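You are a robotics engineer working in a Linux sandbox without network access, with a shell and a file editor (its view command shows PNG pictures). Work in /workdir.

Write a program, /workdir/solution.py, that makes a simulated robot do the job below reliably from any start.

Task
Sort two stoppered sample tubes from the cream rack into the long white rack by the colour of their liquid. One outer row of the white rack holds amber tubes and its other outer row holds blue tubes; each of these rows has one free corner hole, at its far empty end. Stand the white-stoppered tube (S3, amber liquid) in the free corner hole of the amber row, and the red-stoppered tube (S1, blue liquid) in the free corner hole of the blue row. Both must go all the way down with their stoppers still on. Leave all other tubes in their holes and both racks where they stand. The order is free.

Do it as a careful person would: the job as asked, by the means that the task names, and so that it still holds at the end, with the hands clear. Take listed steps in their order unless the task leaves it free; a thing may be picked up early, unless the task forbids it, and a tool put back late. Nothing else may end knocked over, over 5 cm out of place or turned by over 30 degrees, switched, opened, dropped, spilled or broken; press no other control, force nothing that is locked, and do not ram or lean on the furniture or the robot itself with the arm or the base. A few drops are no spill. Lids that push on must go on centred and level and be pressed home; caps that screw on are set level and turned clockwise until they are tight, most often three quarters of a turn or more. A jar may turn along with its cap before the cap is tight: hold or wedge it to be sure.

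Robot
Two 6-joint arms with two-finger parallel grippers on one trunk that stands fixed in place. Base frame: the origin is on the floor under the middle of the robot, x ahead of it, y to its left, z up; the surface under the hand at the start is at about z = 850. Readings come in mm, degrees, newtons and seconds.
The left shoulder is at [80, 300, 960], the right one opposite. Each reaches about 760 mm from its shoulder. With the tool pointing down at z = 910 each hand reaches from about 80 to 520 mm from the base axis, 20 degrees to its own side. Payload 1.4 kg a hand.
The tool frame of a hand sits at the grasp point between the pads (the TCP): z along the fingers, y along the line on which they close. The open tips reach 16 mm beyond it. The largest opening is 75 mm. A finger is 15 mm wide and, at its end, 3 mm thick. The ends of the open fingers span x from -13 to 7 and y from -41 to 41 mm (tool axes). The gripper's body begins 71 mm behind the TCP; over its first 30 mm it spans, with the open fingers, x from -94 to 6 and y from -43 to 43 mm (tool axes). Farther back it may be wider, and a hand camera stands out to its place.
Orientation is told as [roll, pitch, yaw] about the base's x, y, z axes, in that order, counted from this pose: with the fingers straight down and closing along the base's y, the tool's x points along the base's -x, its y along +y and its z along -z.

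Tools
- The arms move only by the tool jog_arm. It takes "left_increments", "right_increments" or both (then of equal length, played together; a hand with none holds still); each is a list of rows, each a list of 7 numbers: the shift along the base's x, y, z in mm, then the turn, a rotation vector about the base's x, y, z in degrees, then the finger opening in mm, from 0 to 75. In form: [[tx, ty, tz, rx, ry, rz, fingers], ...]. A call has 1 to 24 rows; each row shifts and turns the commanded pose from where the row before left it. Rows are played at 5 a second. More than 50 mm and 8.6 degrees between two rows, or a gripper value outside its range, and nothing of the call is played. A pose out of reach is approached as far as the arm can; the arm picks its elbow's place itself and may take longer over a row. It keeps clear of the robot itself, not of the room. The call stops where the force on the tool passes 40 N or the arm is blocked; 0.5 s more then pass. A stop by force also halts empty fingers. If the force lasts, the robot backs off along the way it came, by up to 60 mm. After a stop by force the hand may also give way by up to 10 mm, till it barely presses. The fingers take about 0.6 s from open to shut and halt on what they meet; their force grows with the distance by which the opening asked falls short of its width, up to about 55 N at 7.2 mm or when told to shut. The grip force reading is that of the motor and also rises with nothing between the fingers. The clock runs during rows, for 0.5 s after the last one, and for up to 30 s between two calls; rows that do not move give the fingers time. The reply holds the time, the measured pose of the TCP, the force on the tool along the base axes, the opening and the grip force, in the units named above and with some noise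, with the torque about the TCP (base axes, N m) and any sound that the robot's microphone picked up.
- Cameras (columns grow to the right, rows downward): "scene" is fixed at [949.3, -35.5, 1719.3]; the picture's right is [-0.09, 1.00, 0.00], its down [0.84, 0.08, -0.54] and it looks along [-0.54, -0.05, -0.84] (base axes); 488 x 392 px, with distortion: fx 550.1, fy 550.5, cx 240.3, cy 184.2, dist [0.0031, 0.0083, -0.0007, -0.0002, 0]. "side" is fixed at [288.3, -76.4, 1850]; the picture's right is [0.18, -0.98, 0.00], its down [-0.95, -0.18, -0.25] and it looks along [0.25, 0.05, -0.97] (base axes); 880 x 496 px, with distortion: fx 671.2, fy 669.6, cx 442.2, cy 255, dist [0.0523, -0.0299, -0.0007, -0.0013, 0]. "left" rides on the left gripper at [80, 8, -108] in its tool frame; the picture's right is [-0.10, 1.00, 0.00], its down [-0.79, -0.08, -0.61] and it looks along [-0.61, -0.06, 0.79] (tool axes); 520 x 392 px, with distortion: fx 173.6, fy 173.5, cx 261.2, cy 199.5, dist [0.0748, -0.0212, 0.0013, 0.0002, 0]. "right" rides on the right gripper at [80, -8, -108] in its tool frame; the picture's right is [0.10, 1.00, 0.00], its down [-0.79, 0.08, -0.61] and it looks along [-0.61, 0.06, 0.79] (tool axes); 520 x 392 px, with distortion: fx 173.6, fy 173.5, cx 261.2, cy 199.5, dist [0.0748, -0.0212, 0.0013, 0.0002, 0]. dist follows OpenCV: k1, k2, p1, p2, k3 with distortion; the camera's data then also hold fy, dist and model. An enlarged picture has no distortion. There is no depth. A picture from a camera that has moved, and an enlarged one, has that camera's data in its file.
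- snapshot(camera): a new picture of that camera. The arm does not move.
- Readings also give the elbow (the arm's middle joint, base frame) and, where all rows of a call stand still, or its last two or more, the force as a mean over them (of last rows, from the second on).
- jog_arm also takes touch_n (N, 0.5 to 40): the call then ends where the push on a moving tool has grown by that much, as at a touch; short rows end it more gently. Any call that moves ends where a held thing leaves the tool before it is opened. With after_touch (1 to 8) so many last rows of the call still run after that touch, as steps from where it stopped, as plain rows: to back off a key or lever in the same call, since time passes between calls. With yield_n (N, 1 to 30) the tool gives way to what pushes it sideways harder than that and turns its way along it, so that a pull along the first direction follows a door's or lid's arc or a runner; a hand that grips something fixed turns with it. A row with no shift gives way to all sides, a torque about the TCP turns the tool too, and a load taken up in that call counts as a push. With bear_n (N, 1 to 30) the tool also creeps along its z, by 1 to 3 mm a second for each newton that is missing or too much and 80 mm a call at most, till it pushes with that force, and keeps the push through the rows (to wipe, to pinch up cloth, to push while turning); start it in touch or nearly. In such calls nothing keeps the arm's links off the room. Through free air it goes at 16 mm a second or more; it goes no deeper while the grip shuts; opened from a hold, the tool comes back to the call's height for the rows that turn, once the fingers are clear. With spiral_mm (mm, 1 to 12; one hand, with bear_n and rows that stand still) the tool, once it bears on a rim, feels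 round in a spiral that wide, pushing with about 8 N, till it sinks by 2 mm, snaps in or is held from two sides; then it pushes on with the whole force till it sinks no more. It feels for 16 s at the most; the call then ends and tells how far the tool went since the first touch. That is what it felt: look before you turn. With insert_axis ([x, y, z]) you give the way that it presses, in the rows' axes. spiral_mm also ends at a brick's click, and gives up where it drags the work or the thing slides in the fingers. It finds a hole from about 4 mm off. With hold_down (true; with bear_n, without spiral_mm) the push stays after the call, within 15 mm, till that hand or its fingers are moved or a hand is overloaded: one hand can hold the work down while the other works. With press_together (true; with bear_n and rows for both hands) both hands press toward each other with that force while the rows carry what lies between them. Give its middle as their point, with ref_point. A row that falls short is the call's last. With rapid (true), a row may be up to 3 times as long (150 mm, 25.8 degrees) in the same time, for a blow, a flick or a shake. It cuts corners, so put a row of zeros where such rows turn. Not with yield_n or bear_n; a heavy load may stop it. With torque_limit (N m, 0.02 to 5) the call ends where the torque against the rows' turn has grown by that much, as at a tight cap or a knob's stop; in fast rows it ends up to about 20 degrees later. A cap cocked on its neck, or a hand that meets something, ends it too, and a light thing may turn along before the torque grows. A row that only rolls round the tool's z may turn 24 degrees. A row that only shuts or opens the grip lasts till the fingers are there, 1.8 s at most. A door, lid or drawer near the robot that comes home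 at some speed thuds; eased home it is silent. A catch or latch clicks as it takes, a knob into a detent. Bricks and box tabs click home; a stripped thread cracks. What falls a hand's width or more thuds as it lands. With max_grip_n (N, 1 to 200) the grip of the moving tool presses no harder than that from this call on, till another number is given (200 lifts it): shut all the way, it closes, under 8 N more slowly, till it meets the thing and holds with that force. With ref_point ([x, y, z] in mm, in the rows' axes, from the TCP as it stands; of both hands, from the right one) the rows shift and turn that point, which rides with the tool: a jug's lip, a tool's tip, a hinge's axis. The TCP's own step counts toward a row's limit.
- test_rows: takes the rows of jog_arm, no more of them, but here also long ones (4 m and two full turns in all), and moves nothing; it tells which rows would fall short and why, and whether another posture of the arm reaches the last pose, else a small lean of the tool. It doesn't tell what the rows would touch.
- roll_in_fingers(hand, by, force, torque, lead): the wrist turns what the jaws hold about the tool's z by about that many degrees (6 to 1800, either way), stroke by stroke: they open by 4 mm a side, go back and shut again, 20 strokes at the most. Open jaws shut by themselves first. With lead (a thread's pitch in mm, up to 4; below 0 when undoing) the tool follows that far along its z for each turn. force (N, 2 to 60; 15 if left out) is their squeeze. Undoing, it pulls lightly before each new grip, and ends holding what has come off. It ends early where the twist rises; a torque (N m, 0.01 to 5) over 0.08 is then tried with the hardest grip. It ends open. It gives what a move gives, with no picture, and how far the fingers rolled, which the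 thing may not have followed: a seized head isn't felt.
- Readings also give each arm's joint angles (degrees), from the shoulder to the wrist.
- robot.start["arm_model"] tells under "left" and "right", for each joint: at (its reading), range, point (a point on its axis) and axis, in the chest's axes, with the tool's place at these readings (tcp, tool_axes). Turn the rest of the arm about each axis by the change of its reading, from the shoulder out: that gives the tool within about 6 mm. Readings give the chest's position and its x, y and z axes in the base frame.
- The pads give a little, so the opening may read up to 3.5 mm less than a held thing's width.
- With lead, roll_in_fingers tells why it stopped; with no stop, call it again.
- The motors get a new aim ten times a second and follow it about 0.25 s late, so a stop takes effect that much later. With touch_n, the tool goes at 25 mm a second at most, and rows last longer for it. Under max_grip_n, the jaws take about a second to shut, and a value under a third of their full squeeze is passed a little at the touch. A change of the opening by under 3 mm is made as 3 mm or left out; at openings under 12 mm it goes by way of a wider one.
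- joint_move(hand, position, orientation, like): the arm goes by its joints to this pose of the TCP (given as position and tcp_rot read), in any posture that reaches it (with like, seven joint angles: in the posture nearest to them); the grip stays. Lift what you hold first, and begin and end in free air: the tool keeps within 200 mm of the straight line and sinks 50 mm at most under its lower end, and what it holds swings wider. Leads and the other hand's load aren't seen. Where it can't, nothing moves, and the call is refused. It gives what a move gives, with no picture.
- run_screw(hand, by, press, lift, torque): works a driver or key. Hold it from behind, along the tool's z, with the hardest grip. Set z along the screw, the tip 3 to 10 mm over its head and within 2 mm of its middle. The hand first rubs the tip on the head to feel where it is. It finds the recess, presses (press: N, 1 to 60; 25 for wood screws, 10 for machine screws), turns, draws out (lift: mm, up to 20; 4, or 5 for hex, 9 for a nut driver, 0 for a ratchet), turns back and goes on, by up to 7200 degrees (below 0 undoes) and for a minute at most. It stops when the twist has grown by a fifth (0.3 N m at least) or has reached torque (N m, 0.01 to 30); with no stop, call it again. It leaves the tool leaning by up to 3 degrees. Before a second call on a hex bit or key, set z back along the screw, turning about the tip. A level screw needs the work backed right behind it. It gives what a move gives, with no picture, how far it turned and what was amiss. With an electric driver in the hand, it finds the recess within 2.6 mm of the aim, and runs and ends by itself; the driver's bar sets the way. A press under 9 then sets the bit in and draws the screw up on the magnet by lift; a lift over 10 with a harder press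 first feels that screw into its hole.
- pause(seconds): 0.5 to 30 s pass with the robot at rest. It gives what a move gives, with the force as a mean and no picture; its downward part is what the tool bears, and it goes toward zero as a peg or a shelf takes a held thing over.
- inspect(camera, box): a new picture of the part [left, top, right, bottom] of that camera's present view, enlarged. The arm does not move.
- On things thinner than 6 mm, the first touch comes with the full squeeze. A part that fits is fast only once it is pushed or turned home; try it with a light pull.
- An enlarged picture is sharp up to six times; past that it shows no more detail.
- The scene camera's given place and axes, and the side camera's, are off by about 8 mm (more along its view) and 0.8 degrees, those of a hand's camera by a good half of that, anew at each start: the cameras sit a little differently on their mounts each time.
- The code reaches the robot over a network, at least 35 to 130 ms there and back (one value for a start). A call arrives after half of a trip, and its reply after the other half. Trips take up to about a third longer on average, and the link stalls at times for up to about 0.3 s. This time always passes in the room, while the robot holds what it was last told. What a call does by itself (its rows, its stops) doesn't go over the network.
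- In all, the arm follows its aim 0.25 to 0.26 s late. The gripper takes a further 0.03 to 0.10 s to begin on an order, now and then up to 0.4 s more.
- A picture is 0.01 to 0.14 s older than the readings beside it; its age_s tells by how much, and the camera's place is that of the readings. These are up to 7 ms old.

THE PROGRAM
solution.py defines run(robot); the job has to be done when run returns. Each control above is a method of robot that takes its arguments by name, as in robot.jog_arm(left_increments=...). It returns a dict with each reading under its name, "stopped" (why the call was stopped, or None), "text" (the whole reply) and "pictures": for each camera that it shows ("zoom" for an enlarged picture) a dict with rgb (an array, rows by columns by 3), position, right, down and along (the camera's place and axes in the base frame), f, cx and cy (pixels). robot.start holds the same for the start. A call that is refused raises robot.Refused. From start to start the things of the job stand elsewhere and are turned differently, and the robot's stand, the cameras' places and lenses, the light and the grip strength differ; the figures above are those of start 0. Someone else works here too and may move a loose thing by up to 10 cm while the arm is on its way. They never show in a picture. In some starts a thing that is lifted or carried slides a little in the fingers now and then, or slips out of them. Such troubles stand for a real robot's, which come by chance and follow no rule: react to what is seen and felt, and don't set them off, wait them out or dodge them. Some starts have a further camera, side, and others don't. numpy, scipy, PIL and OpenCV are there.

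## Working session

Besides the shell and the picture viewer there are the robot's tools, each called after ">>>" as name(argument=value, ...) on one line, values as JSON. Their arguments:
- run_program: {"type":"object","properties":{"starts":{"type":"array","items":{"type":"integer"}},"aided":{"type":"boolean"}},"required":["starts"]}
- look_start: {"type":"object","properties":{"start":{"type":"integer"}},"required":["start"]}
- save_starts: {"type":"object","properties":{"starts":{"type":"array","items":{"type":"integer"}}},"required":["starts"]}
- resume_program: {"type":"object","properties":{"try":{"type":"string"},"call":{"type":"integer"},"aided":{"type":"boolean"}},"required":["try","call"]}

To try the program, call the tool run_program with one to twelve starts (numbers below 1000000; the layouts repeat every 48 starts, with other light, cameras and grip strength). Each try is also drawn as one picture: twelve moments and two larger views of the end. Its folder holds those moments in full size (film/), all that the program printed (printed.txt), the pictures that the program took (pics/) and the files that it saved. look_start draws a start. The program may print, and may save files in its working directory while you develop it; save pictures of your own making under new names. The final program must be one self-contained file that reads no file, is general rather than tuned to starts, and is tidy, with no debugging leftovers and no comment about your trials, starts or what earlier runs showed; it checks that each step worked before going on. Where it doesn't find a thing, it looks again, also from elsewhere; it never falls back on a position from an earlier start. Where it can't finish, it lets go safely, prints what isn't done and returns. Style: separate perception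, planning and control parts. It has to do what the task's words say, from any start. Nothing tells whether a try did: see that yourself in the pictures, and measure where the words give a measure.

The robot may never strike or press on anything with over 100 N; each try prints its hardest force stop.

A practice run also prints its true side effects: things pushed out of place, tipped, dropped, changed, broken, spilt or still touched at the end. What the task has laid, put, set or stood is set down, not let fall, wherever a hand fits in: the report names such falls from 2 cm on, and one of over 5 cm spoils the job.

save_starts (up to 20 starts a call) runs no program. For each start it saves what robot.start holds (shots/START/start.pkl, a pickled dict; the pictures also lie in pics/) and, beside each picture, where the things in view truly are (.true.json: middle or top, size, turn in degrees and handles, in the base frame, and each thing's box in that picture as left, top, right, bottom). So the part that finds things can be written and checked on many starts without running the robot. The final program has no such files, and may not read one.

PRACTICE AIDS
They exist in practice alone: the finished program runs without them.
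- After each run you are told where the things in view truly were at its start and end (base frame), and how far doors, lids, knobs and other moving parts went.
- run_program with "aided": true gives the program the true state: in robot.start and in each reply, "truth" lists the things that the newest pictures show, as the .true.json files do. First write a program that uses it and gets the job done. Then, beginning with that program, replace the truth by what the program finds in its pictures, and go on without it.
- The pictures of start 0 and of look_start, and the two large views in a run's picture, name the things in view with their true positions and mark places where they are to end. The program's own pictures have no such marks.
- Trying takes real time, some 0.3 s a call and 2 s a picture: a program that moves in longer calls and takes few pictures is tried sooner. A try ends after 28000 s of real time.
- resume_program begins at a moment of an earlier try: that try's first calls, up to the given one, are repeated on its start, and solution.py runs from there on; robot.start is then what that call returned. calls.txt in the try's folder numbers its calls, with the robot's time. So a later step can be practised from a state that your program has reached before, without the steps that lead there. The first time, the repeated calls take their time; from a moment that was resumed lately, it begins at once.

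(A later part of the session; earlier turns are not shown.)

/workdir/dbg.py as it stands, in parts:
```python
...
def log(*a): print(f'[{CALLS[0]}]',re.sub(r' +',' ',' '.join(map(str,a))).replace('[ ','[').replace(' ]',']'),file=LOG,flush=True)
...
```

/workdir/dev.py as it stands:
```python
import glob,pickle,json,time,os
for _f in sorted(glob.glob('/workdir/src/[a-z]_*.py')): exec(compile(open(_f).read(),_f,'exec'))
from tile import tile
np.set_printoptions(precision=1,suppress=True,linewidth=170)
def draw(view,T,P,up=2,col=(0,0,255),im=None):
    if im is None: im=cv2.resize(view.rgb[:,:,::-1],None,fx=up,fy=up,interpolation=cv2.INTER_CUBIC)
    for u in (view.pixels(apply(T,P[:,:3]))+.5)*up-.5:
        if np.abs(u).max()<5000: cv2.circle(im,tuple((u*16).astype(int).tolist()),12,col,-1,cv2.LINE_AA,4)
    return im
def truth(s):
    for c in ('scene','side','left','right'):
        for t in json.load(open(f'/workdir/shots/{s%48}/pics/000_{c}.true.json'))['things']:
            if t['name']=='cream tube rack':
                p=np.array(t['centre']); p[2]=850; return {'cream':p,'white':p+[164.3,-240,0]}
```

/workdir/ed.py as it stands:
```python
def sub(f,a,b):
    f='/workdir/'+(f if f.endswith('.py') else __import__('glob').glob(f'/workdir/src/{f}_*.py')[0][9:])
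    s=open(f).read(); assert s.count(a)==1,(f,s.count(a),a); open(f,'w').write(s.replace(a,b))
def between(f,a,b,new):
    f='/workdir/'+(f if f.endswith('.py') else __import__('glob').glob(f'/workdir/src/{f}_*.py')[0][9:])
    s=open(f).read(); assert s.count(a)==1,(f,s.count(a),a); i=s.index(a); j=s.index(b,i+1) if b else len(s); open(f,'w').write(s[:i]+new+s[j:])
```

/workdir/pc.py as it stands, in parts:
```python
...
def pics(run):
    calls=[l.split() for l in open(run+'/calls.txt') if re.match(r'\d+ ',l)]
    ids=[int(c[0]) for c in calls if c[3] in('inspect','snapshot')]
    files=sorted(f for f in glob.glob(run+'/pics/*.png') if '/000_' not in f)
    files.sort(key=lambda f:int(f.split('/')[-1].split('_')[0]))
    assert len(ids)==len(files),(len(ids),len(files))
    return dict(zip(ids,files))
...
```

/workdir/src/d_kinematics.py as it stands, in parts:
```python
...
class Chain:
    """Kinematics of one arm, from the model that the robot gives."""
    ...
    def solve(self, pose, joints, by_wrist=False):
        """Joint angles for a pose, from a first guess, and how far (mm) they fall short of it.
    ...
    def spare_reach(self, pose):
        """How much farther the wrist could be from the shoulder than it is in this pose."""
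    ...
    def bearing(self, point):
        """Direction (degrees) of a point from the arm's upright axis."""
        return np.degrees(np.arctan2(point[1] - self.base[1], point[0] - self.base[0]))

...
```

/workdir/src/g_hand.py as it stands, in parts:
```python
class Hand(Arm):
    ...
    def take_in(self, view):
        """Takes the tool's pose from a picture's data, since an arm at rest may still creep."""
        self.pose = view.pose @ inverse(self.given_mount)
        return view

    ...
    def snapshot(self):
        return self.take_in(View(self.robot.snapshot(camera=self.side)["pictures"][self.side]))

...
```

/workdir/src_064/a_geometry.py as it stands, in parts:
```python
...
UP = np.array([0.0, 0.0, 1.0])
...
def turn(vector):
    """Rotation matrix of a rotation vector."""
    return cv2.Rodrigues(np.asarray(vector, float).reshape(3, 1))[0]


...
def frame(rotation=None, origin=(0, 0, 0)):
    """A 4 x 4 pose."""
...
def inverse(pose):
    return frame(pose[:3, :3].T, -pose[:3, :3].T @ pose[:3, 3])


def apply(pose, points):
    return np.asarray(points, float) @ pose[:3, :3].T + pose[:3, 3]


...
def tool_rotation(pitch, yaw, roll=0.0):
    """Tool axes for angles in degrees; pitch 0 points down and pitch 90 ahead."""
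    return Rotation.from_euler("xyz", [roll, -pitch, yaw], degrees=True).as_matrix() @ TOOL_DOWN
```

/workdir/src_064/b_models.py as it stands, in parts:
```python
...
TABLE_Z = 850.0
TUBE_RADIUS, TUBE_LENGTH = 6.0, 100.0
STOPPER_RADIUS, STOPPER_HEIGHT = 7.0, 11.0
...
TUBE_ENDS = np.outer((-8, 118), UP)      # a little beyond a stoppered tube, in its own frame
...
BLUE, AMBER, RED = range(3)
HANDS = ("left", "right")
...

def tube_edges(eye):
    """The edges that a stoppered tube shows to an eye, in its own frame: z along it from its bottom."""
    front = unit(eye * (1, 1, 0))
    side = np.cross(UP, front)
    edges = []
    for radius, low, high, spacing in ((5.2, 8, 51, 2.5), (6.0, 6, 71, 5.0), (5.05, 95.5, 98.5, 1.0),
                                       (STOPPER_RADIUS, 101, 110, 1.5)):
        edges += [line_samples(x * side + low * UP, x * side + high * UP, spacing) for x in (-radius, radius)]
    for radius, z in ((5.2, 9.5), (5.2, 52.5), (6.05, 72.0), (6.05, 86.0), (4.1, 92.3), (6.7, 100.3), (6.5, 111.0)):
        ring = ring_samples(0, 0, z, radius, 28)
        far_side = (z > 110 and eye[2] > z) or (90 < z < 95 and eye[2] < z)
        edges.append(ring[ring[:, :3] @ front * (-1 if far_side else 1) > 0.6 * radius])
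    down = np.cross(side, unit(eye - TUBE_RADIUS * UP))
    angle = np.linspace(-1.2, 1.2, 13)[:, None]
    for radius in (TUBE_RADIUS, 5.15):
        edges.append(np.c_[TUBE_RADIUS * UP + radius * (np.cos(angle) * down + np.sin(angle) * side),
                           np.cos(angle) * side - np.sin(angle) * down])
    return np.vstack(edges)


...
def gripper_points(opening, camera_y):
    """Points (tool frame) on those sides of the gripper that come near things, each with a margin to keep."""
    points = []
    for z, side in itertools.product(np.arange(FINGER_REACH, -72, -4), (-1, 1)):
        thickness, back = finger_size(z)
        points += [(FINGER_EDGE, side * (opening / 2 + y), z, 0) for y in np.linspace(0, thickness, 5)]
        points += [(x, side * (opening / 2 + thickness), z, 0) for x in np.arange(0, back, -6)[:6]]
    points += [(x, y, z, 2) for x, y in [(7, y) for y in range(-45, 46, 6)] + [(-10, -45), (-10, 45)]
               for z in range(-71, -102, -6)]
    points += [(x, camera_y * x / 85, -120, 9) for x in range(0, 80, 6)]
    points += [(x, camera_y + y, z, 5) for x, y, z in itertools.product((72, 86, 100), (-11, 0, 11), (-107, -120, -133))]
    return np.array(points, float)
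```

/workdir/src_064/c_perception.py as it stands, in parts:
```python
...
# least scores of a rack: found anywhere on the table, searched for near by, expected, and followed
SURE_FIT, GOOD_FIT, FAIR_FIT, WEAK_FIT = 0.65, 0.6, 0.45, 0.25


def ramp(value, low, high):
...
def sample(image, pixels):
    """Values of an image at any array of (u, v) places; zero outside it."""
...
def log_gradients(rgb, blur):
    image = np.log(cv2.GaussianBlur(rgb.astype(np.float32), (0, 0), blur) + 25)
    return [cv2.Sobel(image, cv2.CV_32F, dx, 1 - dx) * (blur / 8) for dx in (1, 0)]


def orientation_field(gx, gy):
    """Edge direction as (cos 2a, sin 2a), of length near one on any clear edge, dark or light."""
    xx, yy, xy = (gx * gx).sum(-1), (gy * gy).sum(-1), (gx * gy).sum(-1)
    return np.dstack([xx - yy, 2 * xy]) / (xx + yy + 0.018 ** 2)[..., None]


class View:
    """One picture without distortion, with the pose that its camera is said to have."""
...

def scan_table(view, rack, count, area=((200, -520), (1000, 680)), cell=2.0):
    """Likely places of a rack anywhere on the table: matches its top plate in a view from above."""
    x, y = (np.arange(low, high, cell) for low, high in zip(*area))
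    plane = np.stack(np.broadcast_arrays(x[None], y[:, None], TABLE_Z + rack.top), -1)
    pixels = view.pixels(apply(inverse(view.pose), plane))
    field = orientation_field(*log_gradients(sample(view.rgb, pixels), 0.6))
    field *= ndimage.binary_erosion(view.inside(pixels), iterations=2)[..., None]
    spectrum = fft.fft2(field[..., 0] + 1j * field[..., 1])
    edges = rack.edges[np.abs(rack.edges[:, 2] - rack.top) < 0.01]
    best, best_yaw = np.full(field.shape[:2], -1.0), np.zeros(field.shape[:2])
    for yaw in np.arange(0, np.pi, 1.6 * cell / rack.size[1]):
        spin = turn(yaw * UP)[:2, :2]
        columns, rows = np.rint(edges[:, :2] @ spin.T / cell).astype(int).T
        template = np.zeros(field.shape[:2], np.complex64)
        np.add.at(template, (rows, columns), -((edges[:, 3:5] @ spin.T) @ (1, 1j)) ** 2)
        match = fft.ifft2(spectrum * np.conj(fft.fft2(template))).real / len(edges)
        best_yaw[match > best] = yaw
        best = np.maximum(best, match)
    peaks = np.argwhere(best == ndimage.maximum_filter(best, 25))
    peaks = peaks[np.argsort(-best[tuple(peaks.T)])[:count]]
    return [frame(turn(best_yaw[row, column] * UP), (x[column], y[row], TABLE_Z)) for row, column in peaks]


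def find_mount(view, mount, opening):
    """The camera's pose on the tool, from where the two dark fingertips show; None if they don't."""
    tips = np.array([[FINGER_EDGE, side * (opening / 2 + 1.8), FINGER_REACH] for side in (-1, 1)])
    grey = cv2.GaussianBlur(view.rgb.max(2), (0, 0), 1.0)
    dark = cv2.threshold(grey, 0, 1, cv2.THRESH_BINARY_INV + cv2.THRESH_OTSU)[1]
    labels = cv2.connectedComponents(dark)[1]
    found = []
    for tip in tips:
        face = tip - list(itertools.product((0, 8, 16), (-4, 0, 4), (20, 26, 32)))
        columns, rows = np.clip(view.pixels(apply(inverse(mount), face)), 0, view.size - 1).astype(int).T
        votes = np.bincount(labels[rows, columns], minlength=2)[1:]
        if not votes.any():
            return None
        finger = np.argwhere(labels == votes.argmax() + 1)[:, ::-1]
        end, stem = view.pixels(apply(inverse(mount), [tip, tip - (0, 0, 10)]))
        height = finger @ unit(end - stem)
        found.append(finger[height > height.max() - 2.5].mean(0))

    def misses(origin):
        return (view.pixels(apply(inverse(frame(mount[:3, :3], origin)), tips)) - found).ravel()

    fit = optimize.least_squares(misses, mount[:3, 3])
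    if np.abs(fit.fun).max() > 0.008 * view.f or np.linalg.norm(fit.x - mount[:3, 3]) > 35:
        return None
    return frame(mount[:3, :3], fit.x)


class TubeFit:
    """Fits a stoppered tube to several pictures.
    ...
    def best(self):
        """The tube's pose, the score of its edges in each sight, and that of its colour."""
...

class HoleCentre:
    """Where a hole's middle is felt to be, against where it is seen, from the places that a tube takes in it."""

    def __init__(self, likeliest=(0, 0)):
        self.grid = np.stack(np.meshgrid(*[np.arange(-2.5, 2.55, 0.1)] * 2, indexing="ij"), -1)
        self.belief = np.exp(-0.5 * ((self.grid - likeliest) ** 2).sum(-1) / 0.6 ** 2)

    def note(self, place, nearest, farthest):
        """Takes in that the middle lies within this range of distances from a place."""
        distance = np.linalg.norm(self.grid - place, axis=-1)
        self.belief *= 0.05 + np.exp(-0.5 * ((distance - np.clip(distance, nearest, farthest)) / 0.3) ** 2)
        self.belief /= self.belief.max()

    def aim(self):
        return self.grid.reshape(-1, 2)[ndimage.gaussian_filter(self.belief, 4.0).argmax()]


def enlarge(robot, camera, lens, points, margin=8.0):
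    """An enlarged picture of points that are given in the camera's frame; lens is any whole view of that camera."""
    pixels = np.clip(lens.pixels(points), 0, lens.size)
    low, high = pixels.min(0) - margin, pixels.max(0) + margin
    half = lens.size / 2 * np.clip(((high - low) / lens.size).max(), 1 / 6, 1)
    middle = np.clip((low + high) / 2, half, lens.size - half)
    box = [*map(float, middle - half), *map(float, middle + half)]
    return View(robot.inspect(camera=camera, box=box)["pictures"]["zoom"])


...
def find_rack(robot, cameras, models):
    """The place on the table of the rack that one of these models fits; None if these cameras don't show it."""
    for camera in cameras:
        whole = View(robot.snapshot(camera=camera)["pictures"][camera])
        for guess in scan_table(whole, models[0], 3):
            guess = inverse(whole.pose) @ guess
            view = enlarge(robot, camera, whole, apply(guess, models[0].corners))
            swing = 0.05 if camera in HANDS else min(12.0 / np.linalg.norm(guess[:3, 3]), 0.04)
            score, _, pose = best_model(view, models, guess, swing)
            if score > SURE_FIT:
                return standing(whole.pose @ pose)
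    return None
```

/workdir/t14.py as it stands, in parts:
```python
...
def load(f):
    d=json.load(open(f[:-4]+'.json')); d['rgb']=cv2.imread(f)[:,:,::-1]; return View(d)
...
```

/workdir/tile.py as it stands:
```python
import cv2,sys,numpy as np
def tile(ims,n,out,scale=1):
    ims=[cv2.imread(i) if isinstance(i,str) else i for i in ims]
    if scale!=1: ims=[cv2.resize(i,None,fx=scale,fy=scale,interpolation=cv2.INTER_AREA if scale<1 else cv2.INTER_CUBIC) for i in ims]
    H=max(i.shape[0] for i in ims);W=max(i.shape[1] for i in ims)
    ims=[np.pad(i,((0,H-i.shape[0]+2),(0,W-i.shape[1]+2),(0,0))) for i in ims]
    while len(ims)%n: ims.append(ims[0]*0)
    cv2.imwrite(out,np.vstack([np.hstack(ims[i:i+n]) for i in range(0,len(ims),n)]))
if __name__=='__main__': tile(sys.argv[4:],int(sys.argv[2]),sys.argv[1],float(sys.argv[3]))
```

```bash
cd /workdir && grep -v "^\[[0-9]*\]  *t[ur][bi]" runs/066_start16011/log.txt | cut -c1-165 | awk '/standing/{f=1} f' | grep -v "l cream.*grip pt" | head -60
```

```text
[235] standing (array([-0. , 0.1, 0.7]), array([-0.1, 0.2]))
[235] plan left inf (64, 0) False
[235] plan right 181 (80, 0) True
[240] r cream [0.77, 0.89] grip pt [-195. 222. 133.5] pitch 40.8 lead [0.8 2.1 -5.3] w 75.0 spare 19 place [626.3 189. 857.1] tilt [-1.4 1. 0.]
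[240] plan right 165 (80, 0) True
[240] >> pick
[242] r cream [0.9] grip pt [-57.3 -6.4 149.1] pitch 66.2 lead [2.8 -1.4 -6.7] w 44.1 spare 20 
[244] r cream [0.85] grip pt [-0.6 -4.3 123.6] pitch 79.2 lead [-1.4 2.8 -7.4] w 44.1 spare 17 
[246] r cream [0.88] grip pt [0.6 -3.2 125.5] pitch 79.5 lead [-0.7 0.9 -10.4] w 44.1 spare 16 
[248] r cream [0.87] grip pt [0.6 0.8 122.5] pitch 79.6 lead [-2. 0.7 7.1] w 44.1 spare 17 
[250] r cream [0.82] grip pt [0.5 1.5 107.8] pitch 80.1 lead [0.9 -1.7 -11.9] w 29.1 spare 22 
[252] r cream [0.87] grip pt [-0.3 1.1 94.3] pitch 80.3 lead [1. -1.1 -10.] w 29.1 spare 26 
[254] r cream [0.88] grip pt [-0. 0.9 83.5] pitch 80.2 lead [0.4 -1.4 -11.3] w 29.1 spare 27 
[256] r cream [0.87] grip pt [-0.1 -0.4 78.3] pitch 80.4 lead [1.2 -2.4 -11.6] w 29.1 spare 28 
[258] r cream [0.88] grip pt [-1. -0.5 72.8] pitch 80.0 lead [-2.7 1.2 -12.4] w 29.1 spare 29 
[260] r cream [0.89] grip pt [-0.3 -0.5 73.8] pitch 80.1 lead [-1.4 0.8 -9.3] w 29.1 spare 28 
[262] r cream [0.88] grip pt [0.6 -0.9 77.7] pitch 80.0 lead [-1.1 1. 7.1] w 29.1 spare 26 
[264] r cream [0.89] grip pt [0.7 -0.9 77.8] pitch 80.0 lead [-1.3 0.6 6.4] w 29.1 spare 27 
[266] r cream [0.87] grip pt [-0.4 -0.6 74.1] pitch 80.0 lead [-1.2 0.6 6.6] w 29.1 spare 28 
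[267] GRIP 11.2 17.9
[269] r cream [0.88] grip pt [-0.1 -0.8 74.8] pitch 80.2 lead [-1.8 0.6 6.8] w 28.1 spare 29 
[270] GRIP 11.0 10.8
[272] r cream [0.88] grip pt [-0.2 -0.9 75.1] pitch 80.3 lead [-2.6 2.2 7.5] w 26.0 spare 28 
[273] GRIP 10.8 18.2
[275] r cream [0.87] grip pt [-0.5 -0.7 75.5] pitch 80.3 lead [-1.9 1.3 7.1] w 28.9 spare 28 
[276] GRIP 11.2 7.0
[278] r cream [0.85] grip pt [-0.3 -0.5 75.7] pitch 80.4 lead [-1.4 0.6 7.3] w 27.2 spare 29 
[279] GRIP 10.8 17.8
[281] r cream [0.86] grip pt [-0.4 -0.5 76.] pitch 80.4 lead [-1.2 0.5 7.] w 28.9 spare 29 
[282] GRIP 10.8 19.3
[284] r cream [0.86] grip pt [-0.4 -0.4 76.2] pitch 80.4 lead [-1.3 0.5 6.9] w 27.7 spare 29 
[285] GRIP 11.0 11.0
[286] << pick None
[286] >> lift_out
[288] C 11.0 g dz 2.7 z -52.8 off [-0. -2.] g [0.5 -1.5] tip [-0.2 -2.2] aim [0 0] in [-9. -8.8 85.5] sp 26 sq 11.2 [43.] [74]
[290] C 11.0 g dz 1.8 z -51.6 off [-2.7 -1.1] g [-1.7 -0.] tip [-3. -1.5] aim [0 0] in [-9. -8.8 85.5] sp 25 sq 11.4 [43.] [67]
[292] C 11.0 g dz 19.5 z -31.6 off [0.6 0.6] g [0.7 0.7] tip [0.6 0.6] aim [0 0] in [-9. -8.8 85.5] sp 23 sq 11.0 [43.] [69]
[294] C 11.0 g dz 9.1 z -22.6 off [0.3 1.8] g [0. 1.6] tip [0.4 1.9] aim [0 0] in [-9. -8.8 85.5] sp 22 sq 11.1 [43.] [74]
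[296] C 11.0 g dz 13.0 z -9.5 off [0.1 0.5] g [0. 0.5] tip [0.1 0.5] aim [0 0] in [-9. -8.8 85.5] sp 19 sq 11.2 [43.] [73]
[298] C 11.0 g dz 9.5 z -0.2 off [-0.3 -0.4] g [-0.3 -0.4] tip [-0.3 -0.4] aim [0 0] in [-9. -8.8 85.5] sp 18 sq 10.6 [43.] [76]
[300] C 11.0 g dz 12.4 z 12.3 off [-0.4 -0.6] g [-0.4 -0.5] tip [-0.4 -0.7] aim [0 0] in [-9. -8.8 85.5] sp 15 sq 10.2 [43.] [19]
[300] << draw_out None
[303] held 82.9 [-11. -10.7 84.5] z 1021 11.0 10.2
[303] << draw_out None
[303] << lift_out None
[303] >> place
[304] STOPPED stopped in row 9 (right hand): the held thing left the tool; the commanded pose is now the measured one
[304] TEXT heard: thud
[304] TROUBLE the right arm was stopped: stopped in row 9 (right hand): the held thing left the tool; the commanded pose is now the measured one None
[307] r white [0.38, 0.96] tip [-465.7 -65.8 102.3] lean [50.7 -3.5] lead [-2.4 -1. 3.8] w 0.0 spare 23 place [795.6 -67.6 852.5] tilt [0.8 1.8 0.]
[307] TROUBLE the tube has left the fingers None
[314] models [0.91]
[314] search ['side', 'scene'] cream [625.7 192.2 850.]
[316] models [0.74, 0.74, 0.73, 0.73]
[316] search ['side', 'scene'] white [789.2 -47.4 850.]
[326] glass [0.74, -0.04, 0.34, 0.06, 0.1, 0.01, -0.05, -0.0, 0.73, -0.04, 0.68, 0.09]
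[326] glass [0.45, 0.18, 0.17, 0.18, 0.04, 0.05, 0.01, 0.2, 0.77, -0.01, 0.68, -0.04]
[326] contents [[-13.0, -65.0], [13.0, -13.0], [13.0, 39.0]] {}
[329] r white [0.58, 1.04] grip pt [-242.4 7.4 171.6] pitch 43.3 lead [1.4 0.8 -8.3] w 26.0 spare 26 place [793.7 -56.6 854.4] tilt [-0.5 1.6 0.]
[330] standing None
```

```bash
cd /workdir && grep -l "left the tool\|has left the fingers" runs/*/log.txt runs/*/printed.txt 2>/dev/null | cut -d/ -f2 | sort -u | tr '\n' ' '; echo; grep -h "thud" runs/*/log.txt | wc -l; grep -l thud runs/*/log.txt | cut -d/ -f2 | tr '\n' ' '; echo; for r in 066_start16011 060_start31; do grep -B6 -m1 "left the tool\|has left" runs/$r/log.txt | cut -c1-170; done
```

```text
020_start7 041_start6 044_start6 045_start6 051_start5 060_start31 066_start16011 066_start37 
5
051_start5 058_start31 058_start4 060_start31 066_start16011 
[301]  tube [81.] 0.81 moved tip [-0.1 -0. 0.1] top [0.5 0. 0.1]
[303]  tube [68. 76.] 0.72 moved tip [0. 0.1 0.1] top [0.1 -0.4 0.1]
[303] held 82.9 [-11. -10.7 84.5] z 1021 11.0 10.2
[303] << draw_out None
[303] << lift_out None
[303] >> place
[304] STOPPED stopped in row 9 (right hand): the held thing left the tool; the commanded pose is now the measured one
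[128] << descend True
[128] TROUBLE forced None
[130] M 6.0 g dz 4.6 z -3.9 off [0.3 -0.1] g [0.1 -0.1] tip [0.3 -0.1] aim [0 0] in [-15.1 -0.4 98.3] sp 53 sq 21.0 [77. 82.] [88]
[132] M 6.0 g dz 6.8 z 2.9 off [0.5 -0.1] g [0.3 -0.1] tip [0.5 -0.1] aim [0 0] in [-15.1 -0.4 98.3] sp 50 sq 21.6 [77. 82.] [89]
[134] M 6.0 g dz 4.7 z 7.5 off [0.2 -0.2] g [0.1 -0.2] tip [0.2 -0.1] aim [0 0] in [-15.1 -0.4 98.3] sp 48 sq 21.1 [77. 82.] [88]
[134] << draw_out None
[135] STOPPED stopped in row 8 (left hand): the held thing left the tool; the commanded pose is now the measured one
```

View /workdir/runs/066_start16011/film.png

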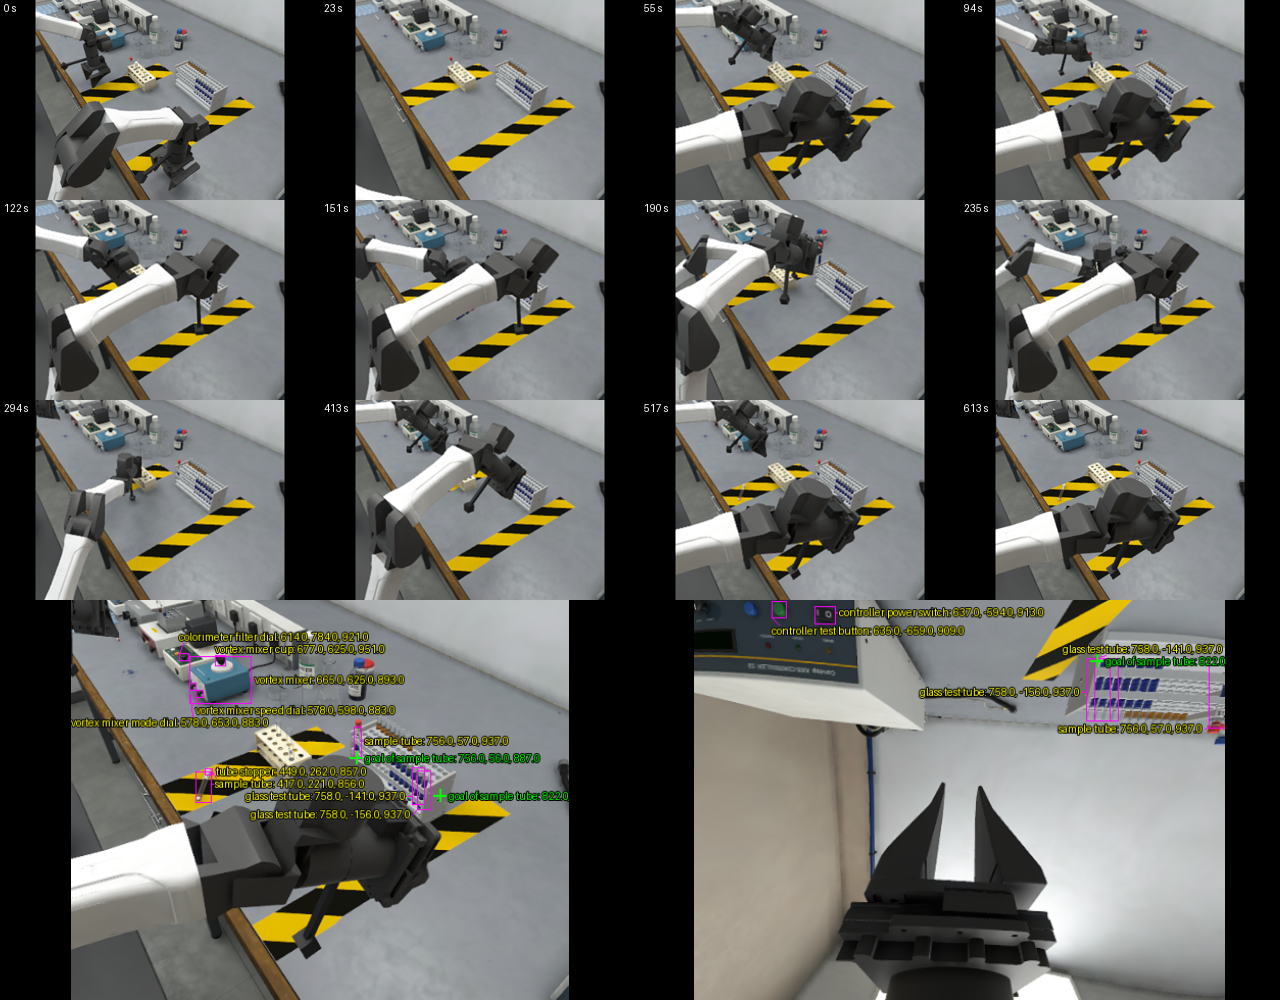

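```bash
cd /workdir && for r in 066_start37 051_start5 045_start6 044_start6 041_start6 020_start7; do echo == $r; grep -v "^\[[0-9]*\]  *t[ur][bi]" runs/$r/log.txt | grep -B4 -A2 -m1 "left the tool\|has left"  | cut -c1-170; done
```

```text
== 066_start37
[545] << descend True
[548] l white [0.83] grip pt [-298.1 347.1 242.6] pitch 66.6 lead [1.6 1.5 -4.3] w 26.4 spare 19 
[549] standing (array([-0. , -0.1, 34.1]), array([-0.2, -0.6]))
[550] GRIP 0.0 23.8
[555] TROUBLE the tube has left the fingers None
[558] l white [0.84] grip pt [-299.3 350.6 241.5] pitch 66.6 lead [1.5 0.6 -4.9] w 26.4 spare 20 
[559] standing (array([-0., -0., 1.]), array([-0.1, -0.2]))
== 051_start5
[518] r white [0.13, 0.4, 0.44, 0.45, 0.45] tip [-18.4 -18.3 16.4] lean [1.5 -0.8] lead [1.1 3.8 -13.] w 11.2 spare 12 
[518] << align None
[518] placing right 134 p98 a0 now 94 spare 9 rel 38
[518] >> swing
[519] STOPPED stopped in row 11 (right hand): the held thing left the tool; the commanded pose is now the measured one
[519] TEXT heard: thud
[519] TROUBLE the right arm was stopped: stopped in row 11 (right hand): the held thing left the tool; the commanded pose is now the measured one None
== 045_start6
69s z-0 w12.0 F4.9 | 71s z-0 w12.0 F5.1 | 72s z-0 w12.0 F5.1 | 73s z-0 w12.0 F4.8 | 75s z4 w12.0 F5.3 | 76s z11 w12.0 F4.2 | 78s z19 w11.7 F5.4 | 80s z27 w11.7 F5.7 | 81s
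== 044_start6
[421.5, 328.2, 951.5] [0.9, 1.1, -2.1] 30.2 0.0 None []
[421.6, 328.0, 952.8] [-0.2, 0.5, 0.0] 12.0 4.1 None []
[421.3, 327.7, 963.1] [0.1, -0.1, -3.4] 12.0 4.4 None []
[420.9, 327.8, 976.3] [0.1, 0.5, 0.4] 0.0 5.6 stopped in row 5 (left hand): the held thing left the tool; the commanded pose is now the measured one ['heard: pop']
== 041_start6
[48] l [0.78] tip [0.5 0.1 -41.6] lean [-0.3 0.] lead [1.2 -0.3 5.9] w 12.0 spare 342
[48] C 11.0 g dz 14.2 z -41.6 off [0.4 0.1] g [0.1 0.1] aim [0 0] in [-11. -0.4 82.6] sp 343 None
[50] l [0.76] tip [0.2 0.1 -30.7] lean [-0.4 -0.1] lead [1. -0.1 6.2] w 12.0 spare 335
[50] C 11.0 g dz 10.4 z -30.7 off [0.2 0.1] g [-0.4 -0.] aim [0 0] in [-11. -0.4 82.6] sp 336 None
[51] STOPPED stopped in row 7 (left hand): the held thing left the tool; the commanded pose is now the measured one
[51] TEXT heard: pop
[51] TROUBLE the left arm was stopped: stopped in row 7 (left hand): the held thing left the tool; the commanded pose is now the measured one None
== 020_start7
[31] l cream [0.84] grip pt [0.3 -0.2 74.8] pitch 69.8 lead [0.2 -0.9 -4.9] w 29.9 spare 323 
[33] l cream [0.85] grip pt [0.3 -0.2 73.2] pitch 69.8 lead [-0.1 -1.2 -4.7] w 29.9 spare 324 
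[34] grip 11.6
[35] l cream [0.86] grip pt [0.3 -1. 73.1] pitch 69.8 lead [-0.3 -0.7 -4.6] w 11.6 spare 324 
[37] STOPPED stopped in row 3 (left hand): the held thing left the tool; the commanded pose is now the measured one
[37] TROUBLE the left arm was stopped: stopped in row 3 (left hand): the held thing left the tool; the commanded pose is now the measured one None
[41] search side cream [0.9] (array([448.9, 394.2, 859.6]), array([0.4, -0.3, 0.7]))
```

```bash
cd /workdir && cp -r src src_066 && python3 - <<'E'
from pc import *
import pickle,numpy as np
out=[]
for run,after in (('066_start16011',304),('060_start31',135),('051_start5',519)):
    try: P=pics('runs/'+run)
    except Exception as e: print(run,e); continue
    f=[P[c] for c in P if c>after and ('side' in P[c] or 'scene' in P[c])][:1]
    print(run,f); out+=f
tile(out,2,'v/a.png',1)
s=pickle.load(open('shots/0/start.pkl','rb')); print(s['arm_model']['left']['range'])
E
cat src/a_geometry.py | sed -n 1,80p; sed -n 60,100p src/d_kinematics.py
```

```text
066_start16011 ['runs/066_start16011/pics/351_side.png']
060_start31 []
051_start5 []
[[-148.0, 173.0], [-88.0, 118.0], [0.0, 0.0], [2.0, 175.0], [-88.0, 88.0], [2.0, 178.0], [-118.0, 118.0]]
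"""Moves two stoppered tubes from the cream rack to their corner holes in the white rack.

Parts: geometry, object models, perception, planning, control, and the job itself.
Lengths are in mm; angles are in radians unless a name or a comment says degrees.
"""
import contextlib
import itertools
from collections import namedtuple

import cv2
import numpy as np
from scipy import fft, ndimage, optimize
from scipy.spatial.transform import Rotation

# ----------------------------------------------------------------------------- geometry

UP = np.array([0.0, 0.0, 1.0])
TOOL_DOWN = np.diag([-1.0, 1.0, -1.0])


def unit(v):
    v = np.asarray(v, float)
    return v / np.maximum(np.linalg.norm(v, axis=-1, keepdims=True), 1e-12)


def turn(vector):
    """Rotation matrix of a rotation vector."""
    return cv2.Rodrigues(np.asarray(vector, float).reshape(3, 1))[0]


def turn_vector(matrix):
    return Rotation.from_matrix(matrix).as_rotvec()


def turn_onto(a, b):
    """The smallest rotation that takes direction a to direction b."""
    axis = np.cross(a, b)
    return turn(unit(axis) * np.arctan2(np.linalg.norm(axis), np.dot(a, b)))


def frame(rotation=None, origin=(0, 0, 0)):
    """A 4 x 4 pose."""
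    pose = np.eye(4)
    if rotation is not None:
        u, _, vt = np.linalg.svd(rotation)
        pose[:3, :3] = u @ vt
    pose[:3, 3] = origin
    return pose


def inverse(pose):
    return frame(pose[:3, :3].T, -pose[:3, :3].T @ pose[:3, 3])


def apply(pose, points):
    return np.asarray(points, float) @ pose[:3, :3].T + pose[:3, 3]


def nudge(step, centre=(0, 0, 0)):
    """The motion that turns by step[3:] about centre and shifts by step[:3]."""
    pose = np.eye(4)
    pose[:3, :3] = turn(step[3:])
    pose[:3, 3] = centre - pose[:3, :3] @ centre + step[:3]
    return pose


def difference(a, b):
    """Shift and rotation vector that take pose b to pose a."""
    return np.r_[a[:3, 3] - b[:3, 3], turn_vector(a[:3, :3] @ b[:3, :3].T)]


def tool_rotation(pitch, yaw, roll=0.0):
    """Tool axes for angles in degrees; pitch 0 points down and pitch 90 ahead."""
    return Rotation.from_euler("xyz", [roll, -pitch, yaw], degrees=True).as_matrix() @ TOOL_DOWN
            jacobian[:, 0] *= not by_wrist
            step = np.linalg.solve(jacobian.T @ jacobian + 4 * np.eye(6), jacobian.T @ error)
            moved = np.clip(joints + step * min(1, 0.4 / np.abs(step).max()), low, high)
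            if np.abs(moved - joints).max() < 1e-5:
                break
            joints = moved
        return joints, np.linalg.norm(error)

    def spare_reach(self, pose):
        """How much farther the wrist could be from the shoulder than it is in this pose."""
        hub = apply(pose, self.hub)
        outward = unit((hub - self.base) * (1, 1, 0))
        normal = np.cross(UP, outward)
        wrist = hub - self.link * unit(pose[:3, 2] - normal * (pose[:3, 2] @ normal))
        offset = self.points[1] - self.base
        return self.span - np.linalg.norm(wrist - self.base - np.hypot(*offset[:2]) * outward - offset[2] * UP)

    def within_reach(self, pose, spare=20.0):
        """The pose, drawn toward the arm's upright axis as far as that is needed."""
        inward = unit((self.base - pose[:3, 3]) * (1, 1, 0))
        for _ in range(6):
            pose = frame(None, inward * max(spare - self.spare_reach(pose), 0)) @ pose
        return pose

    def can_take(self, pose):
        """Whether the joints' ranges allow this pose, or the nearest one in reach."""
        guess = np.r_[np.radians(self.bearing(pose[:3, 3])), self.home[1:3], 0.0, self.home[4:]]
        return self.solve(self.within_reach(pose), guess)[1] < 1.0

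    def bearing(self, point):
        """Direction (degrees) of a point from the arm's upright axis."""
        return np.degrees(np.arctan2(point[1] - self.base[1], point[0] - self.base[0]))

    def sweep(self, a, b, shift=25.0, swing=5.0):
        """Poses from a (left out) to b, on an arc round the arm's upright axis."""
        spins = [nudge(np.r_[0, 0, 0, np.radians(self.bearing(pose[:3, 3])) * UP], self.base) for pose in (a, b)]
        near, far = inverse(spins[0]) @ a, inverse(spins[1]) @ b
        whole, local = difference(b, a), difference(far, near)
        spin = turn_vector(spins[1][:3, :3] @ spins[0][:3, :3].T)
        count = int(np.ceil(max(np.linalg.norm(whole[:3]) / shift, np.degrees(np.linalg.norm(whole[3:])) / swing, 1)))
        return [nudge(np.r_[0, 0, 0, spin * t], self.base) @ spins[0] @ nudge(local * t, near[:3, 3]) @ near
```

View /workdir/v/a.png

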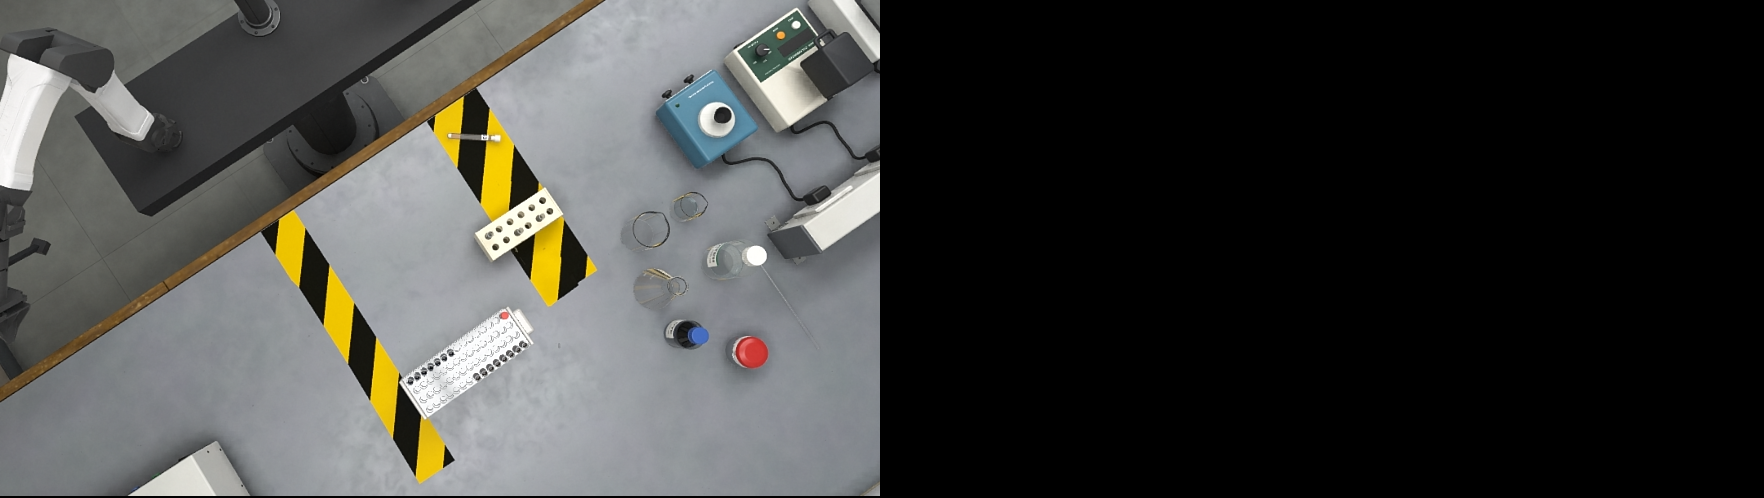

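```bash
cd /workdir && cat > t63.py <<'E'
from dev import *
s=pickle.load(open('shots/0/start.pkl','rb'))
ch={h:Chain(s,h) for h in HANDS}
c=ch['left']; print(c.base,c.points[1],c.span,c.link,c.hub)
def ok(c,p):
    if c.spare_reach(frame(None,40*UP)@p)<8: return False
    g=np.r_[np.radians(c.bearing(p[:3,3])),c.home[1:3],0,c.home[4:]]
    return c.solve(p,g)[1]<1
for x in (380,440,500,560,620,680):
    row=''
    for y in range(400,-301,-100):
        d=a=0
        for hd in range(0,360,30):
            P=lambda t,r=0:frame(tool_rotation(t,hd+r),(x,y,866))
            D=any(ok(c,P(t)) for c in ch.values() for t in (-15,0,8))
            d+=D; a+=D or any(ok(c,P(t,r)) for c in ch.values() for t in (-50,-25,0,25,50) for r in (0,180))
        row+=f' {d:2d}/{a:2d}'
    print(x,row,flush=True)
for i in range(0,40,3): print(truth(i)['cream'][:2].round().tolist(),end=' ')
E
time python3 t63.py
```

```text
[ 60.  299.9   0. ] [ 80.  299.8 959.9] 512.7468435999976 74.01015067503391 [ -44.    -0.  -166.3]
380   8/12  9/12  8/12  8/12 10/12  9/12  8/12  9/12
440   8/12  9/12  8/12  9/12  5/12  9/12  8/12  9/12
500   8/12  9/12  8/12  3/12  0/12  3/12  8/12  9/12
560   1/12  2/10  1/12  0/12  0/12  0/12  1/12  2/10
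620   0/ 8  0/10  0/ 8  0/ 8  0/10  0/ 8  0/ 8  0/10
680   0/ 4  0/ 6  0/ 4  0/ 4  0/ 0  0/ 4  0/ 4  0/ 6
[500.0, 97.0] [546.0, 190.0] [450.0, 263.0] [396.0, 140.0] [500.0, 237.0] [450.0, 117.0] [450.0, 119.0] [408.0, 190.0] [450.0, 119.0] [625.0, 190.0] [450.0, 325.0] [387.0, 190.0] [450.0, 262.0] [552.0, 190.0] 
real	0m7.690s
user	0m7.550s
sys	0m0.124s
```

```bash
cd /workdir && python3 - <<'E'
from ed import *
# models
sub('b','''def tube_edges(eye):''','''def lying(x, y, heading):
    """The pose of a tube that lies on the table with its middle there, its stopper toward a heading (degrees)."""
    rotation = turn(np.radians(heading) * UP) @ turn((0, np.pi / 2, 0))
    return frame(rotation, (x, y, TABLE_Z + TUBE_RADIUS) - rotation @ TUBE_ENDS.mean(0))


def tube_edges(eye):''')
sub('b','''    points += [(x, camera_y * x / 85, -120, 9)''','''    points += [(x, y, -71, 2) for x in range(-94, 0, 20) for y in range(-44, 45, 22)]
    points += [(x, camera_y * x / 85, -120, 9)''')
# perception
between('c','def scan_table(','    field = orientation_field(*log_gradients(sample(view.rgb, pixels)','''def from_above(view, height):
    """A grid of points this high over the table, and where they lie in a view."""
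    x, y = np.meshgrid(np.arange(200, 1000, CELL), np.arange(-520, 680, CELL))
    grid = np.dstack([x, y, np.full_like(x, TABLE_Z + height)])
    return grid, view.pixels(apply(inverse(view.pose), grid))


def scan_table(view, rack, count):
    """Likely places of a rack anywhere on the table: matches its top plate in a view from above."""
    grid, pixels = from_above(view, rack.top)
''')
sub('c','1.6 * cell / rack.size[1]','1.6 * CELL / rack.size[1]')
sub('c','@ spin.T / cell)','@ spin.T / CELL)')
sub('c','(x[column], y[row], TABLE_Z))','(*grid[row, column, :2], TABLE_Z))')
sub('c','''= 0.65, 0.6, 0.45, 0.25
''','''= 0.65, 0.6, 0.45, 0.25
CELL = 2.0      # of a map of the table
''')
sub('c','''def find_mount(view''','''def scan_changes(view, before):
    """Likely poses of a tube that has come to lie on the table since an earlier view of the same camera."""
    grid, pixels = from_above(view, TUBE_RADIUS)
    now, then = (np.log(cv2.GaussianBlur(each.rgb.astype(np.float32), (0, 0), 0.9) + 25) for each in (view, before))
    changed = sample(np.abs(now - then).max(2), pixels) > 0.1
    labels, count = ndimage.label(ndimage.binary_closing(changed, np.ones((3, 3)), iterations=5))
    patches = []
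    for label in range(1, count + 1):
        middle, (length, width), angle = cv2.minAreaRect(grid[labels == label][:, :2].astype(np.float32))
        if max(length, width) > 40 and min(length, width) < 45:
            unlike = abs(max(length, width) - TUBE_LENGTH - STOPPER_HEIGHT) + 2 * abs(min(length, width) - 16)
            patches.append((unlike, middle, angle + 90 * (width > length)))
    return [[lying(*middle, angle + flip) for flip in (0, 180)] for _, middle, angle in sorted(patches)[:4]]


def find_mount(view''')
sub('c','''class HoleCentre:''','''def fit_lying(sight, colour, tube, doubt):
    """A lying tube's pose and its score, if it may be this far off: upward, sideways and lengthwise."""
    pivot = tube @ frame(None, TUBE_ENDS.mean(0))
    tube, edges, _ = TubeFit([sight], colour, tube, pivot, (*doubt, 0.01 + 0.008 * doubt[1], 0.02, 0.001)).best()
    view, camera = sight
    head = apply(inverse(camera) @ tube, np.outer((103, 105, 107), UP))
    has_its_stopper = (sample(view.colours, view.pixels(head))[:, RED].mean() > 0.3) == (colour == BLUE)
    return tube, edges[0] * has_its_stopper


class HoleCentre:''')
sub('c','''def enlarge(robot''','''def whole_view(robot, camera):
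    return View(robot.snapshot(camera=camera)["pictures"][camera])


def enlarge(robot''')
sub('c','''        whole = View(robot.snapshot(camera=camera)["pictures"][camera])
''','''        whole = whole_view(robot, camera)
''')
open('/workdir/src/c_perception.py','a').write('''

def find_fallen(robot, before, colour):
    """The pose of a sample that lies on the table; None if none shows. Before has each fixed camera's earlier view."""
    for camera, earlier in before.items():
        whole = whole_view(robot, camera)
        for guesses in scan_changes(whole, earlier):
            view = enlarge(robot, camera, whole, apply(inverse(whole.pose) @ guesses[0], TUBE_ENDS), 25.0)
            fits = [fit_lying((view, view.pose), colour, guess, (1.0, 4.0, 15.0)) for guess in guesses]
            tube, score = max(fits, key=lambda fit: fit[1])
            if score > LYING_FIT:
                return tube
    return None
''')
sub('c','CELL = 2.0 ','LYING_FIT = 0.35        # and of a tube on the table\nCELL = 2.0 ')
sub('g','self.take_in(View(self.robot.snapshot(camera=self.side)["pictures"][self.side]))','self.take_in(whole_view(self.robot, self.side))')
E
cat > t64.py <<'E'
from t14 import *
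P=pics('runs/066_start16011')
S=[f for f in P.values() if 'side' in f]; print(S)
a,b=load(S[0]),load(S[2])
t=time.time(); G=scan_changes(b,a); print(time.time()-t)
for g in G: print(apply(g[0],55*UP),np.degrees(np.arctan2(g[0][1,2],g[0][0,2])))
now, then = (np.log(cv2.GaussianBlur(each.rgb.astype(np.float32), (0, 0), 0.9) + 25) for each in (b,a))
d=np.abs(now-then).max(2); print(np.percentile(d,[50,90,99]))
cv2.imwrite('v/a.png',np.clip(d*1200,0,255).astype(np.uint8))
E
python3 t64.py
```

```text
['runs/066_start16011/pics/013_side.png', 'runs/066_start16011/pics/015_side.png', 'runs/066_start16011/pics/351_side.png', 'runs/066_start16011/pics/353_side.png', 'runs/066_start16011/pics/385_side.png', 'runs/066_start16011/pics/387_side.png', 'runs/066_start16011/pics/418_side.png', 'runs/066_start16011/pics/420_side.png', 'runs/066_start16011/pics/451_side.png', 'runs/066_start16011/pics/453_side.png']
0.04361271858215332
[419.7 228.5 856. ] 56.30993652343749
[0.  0.  0.2]
```

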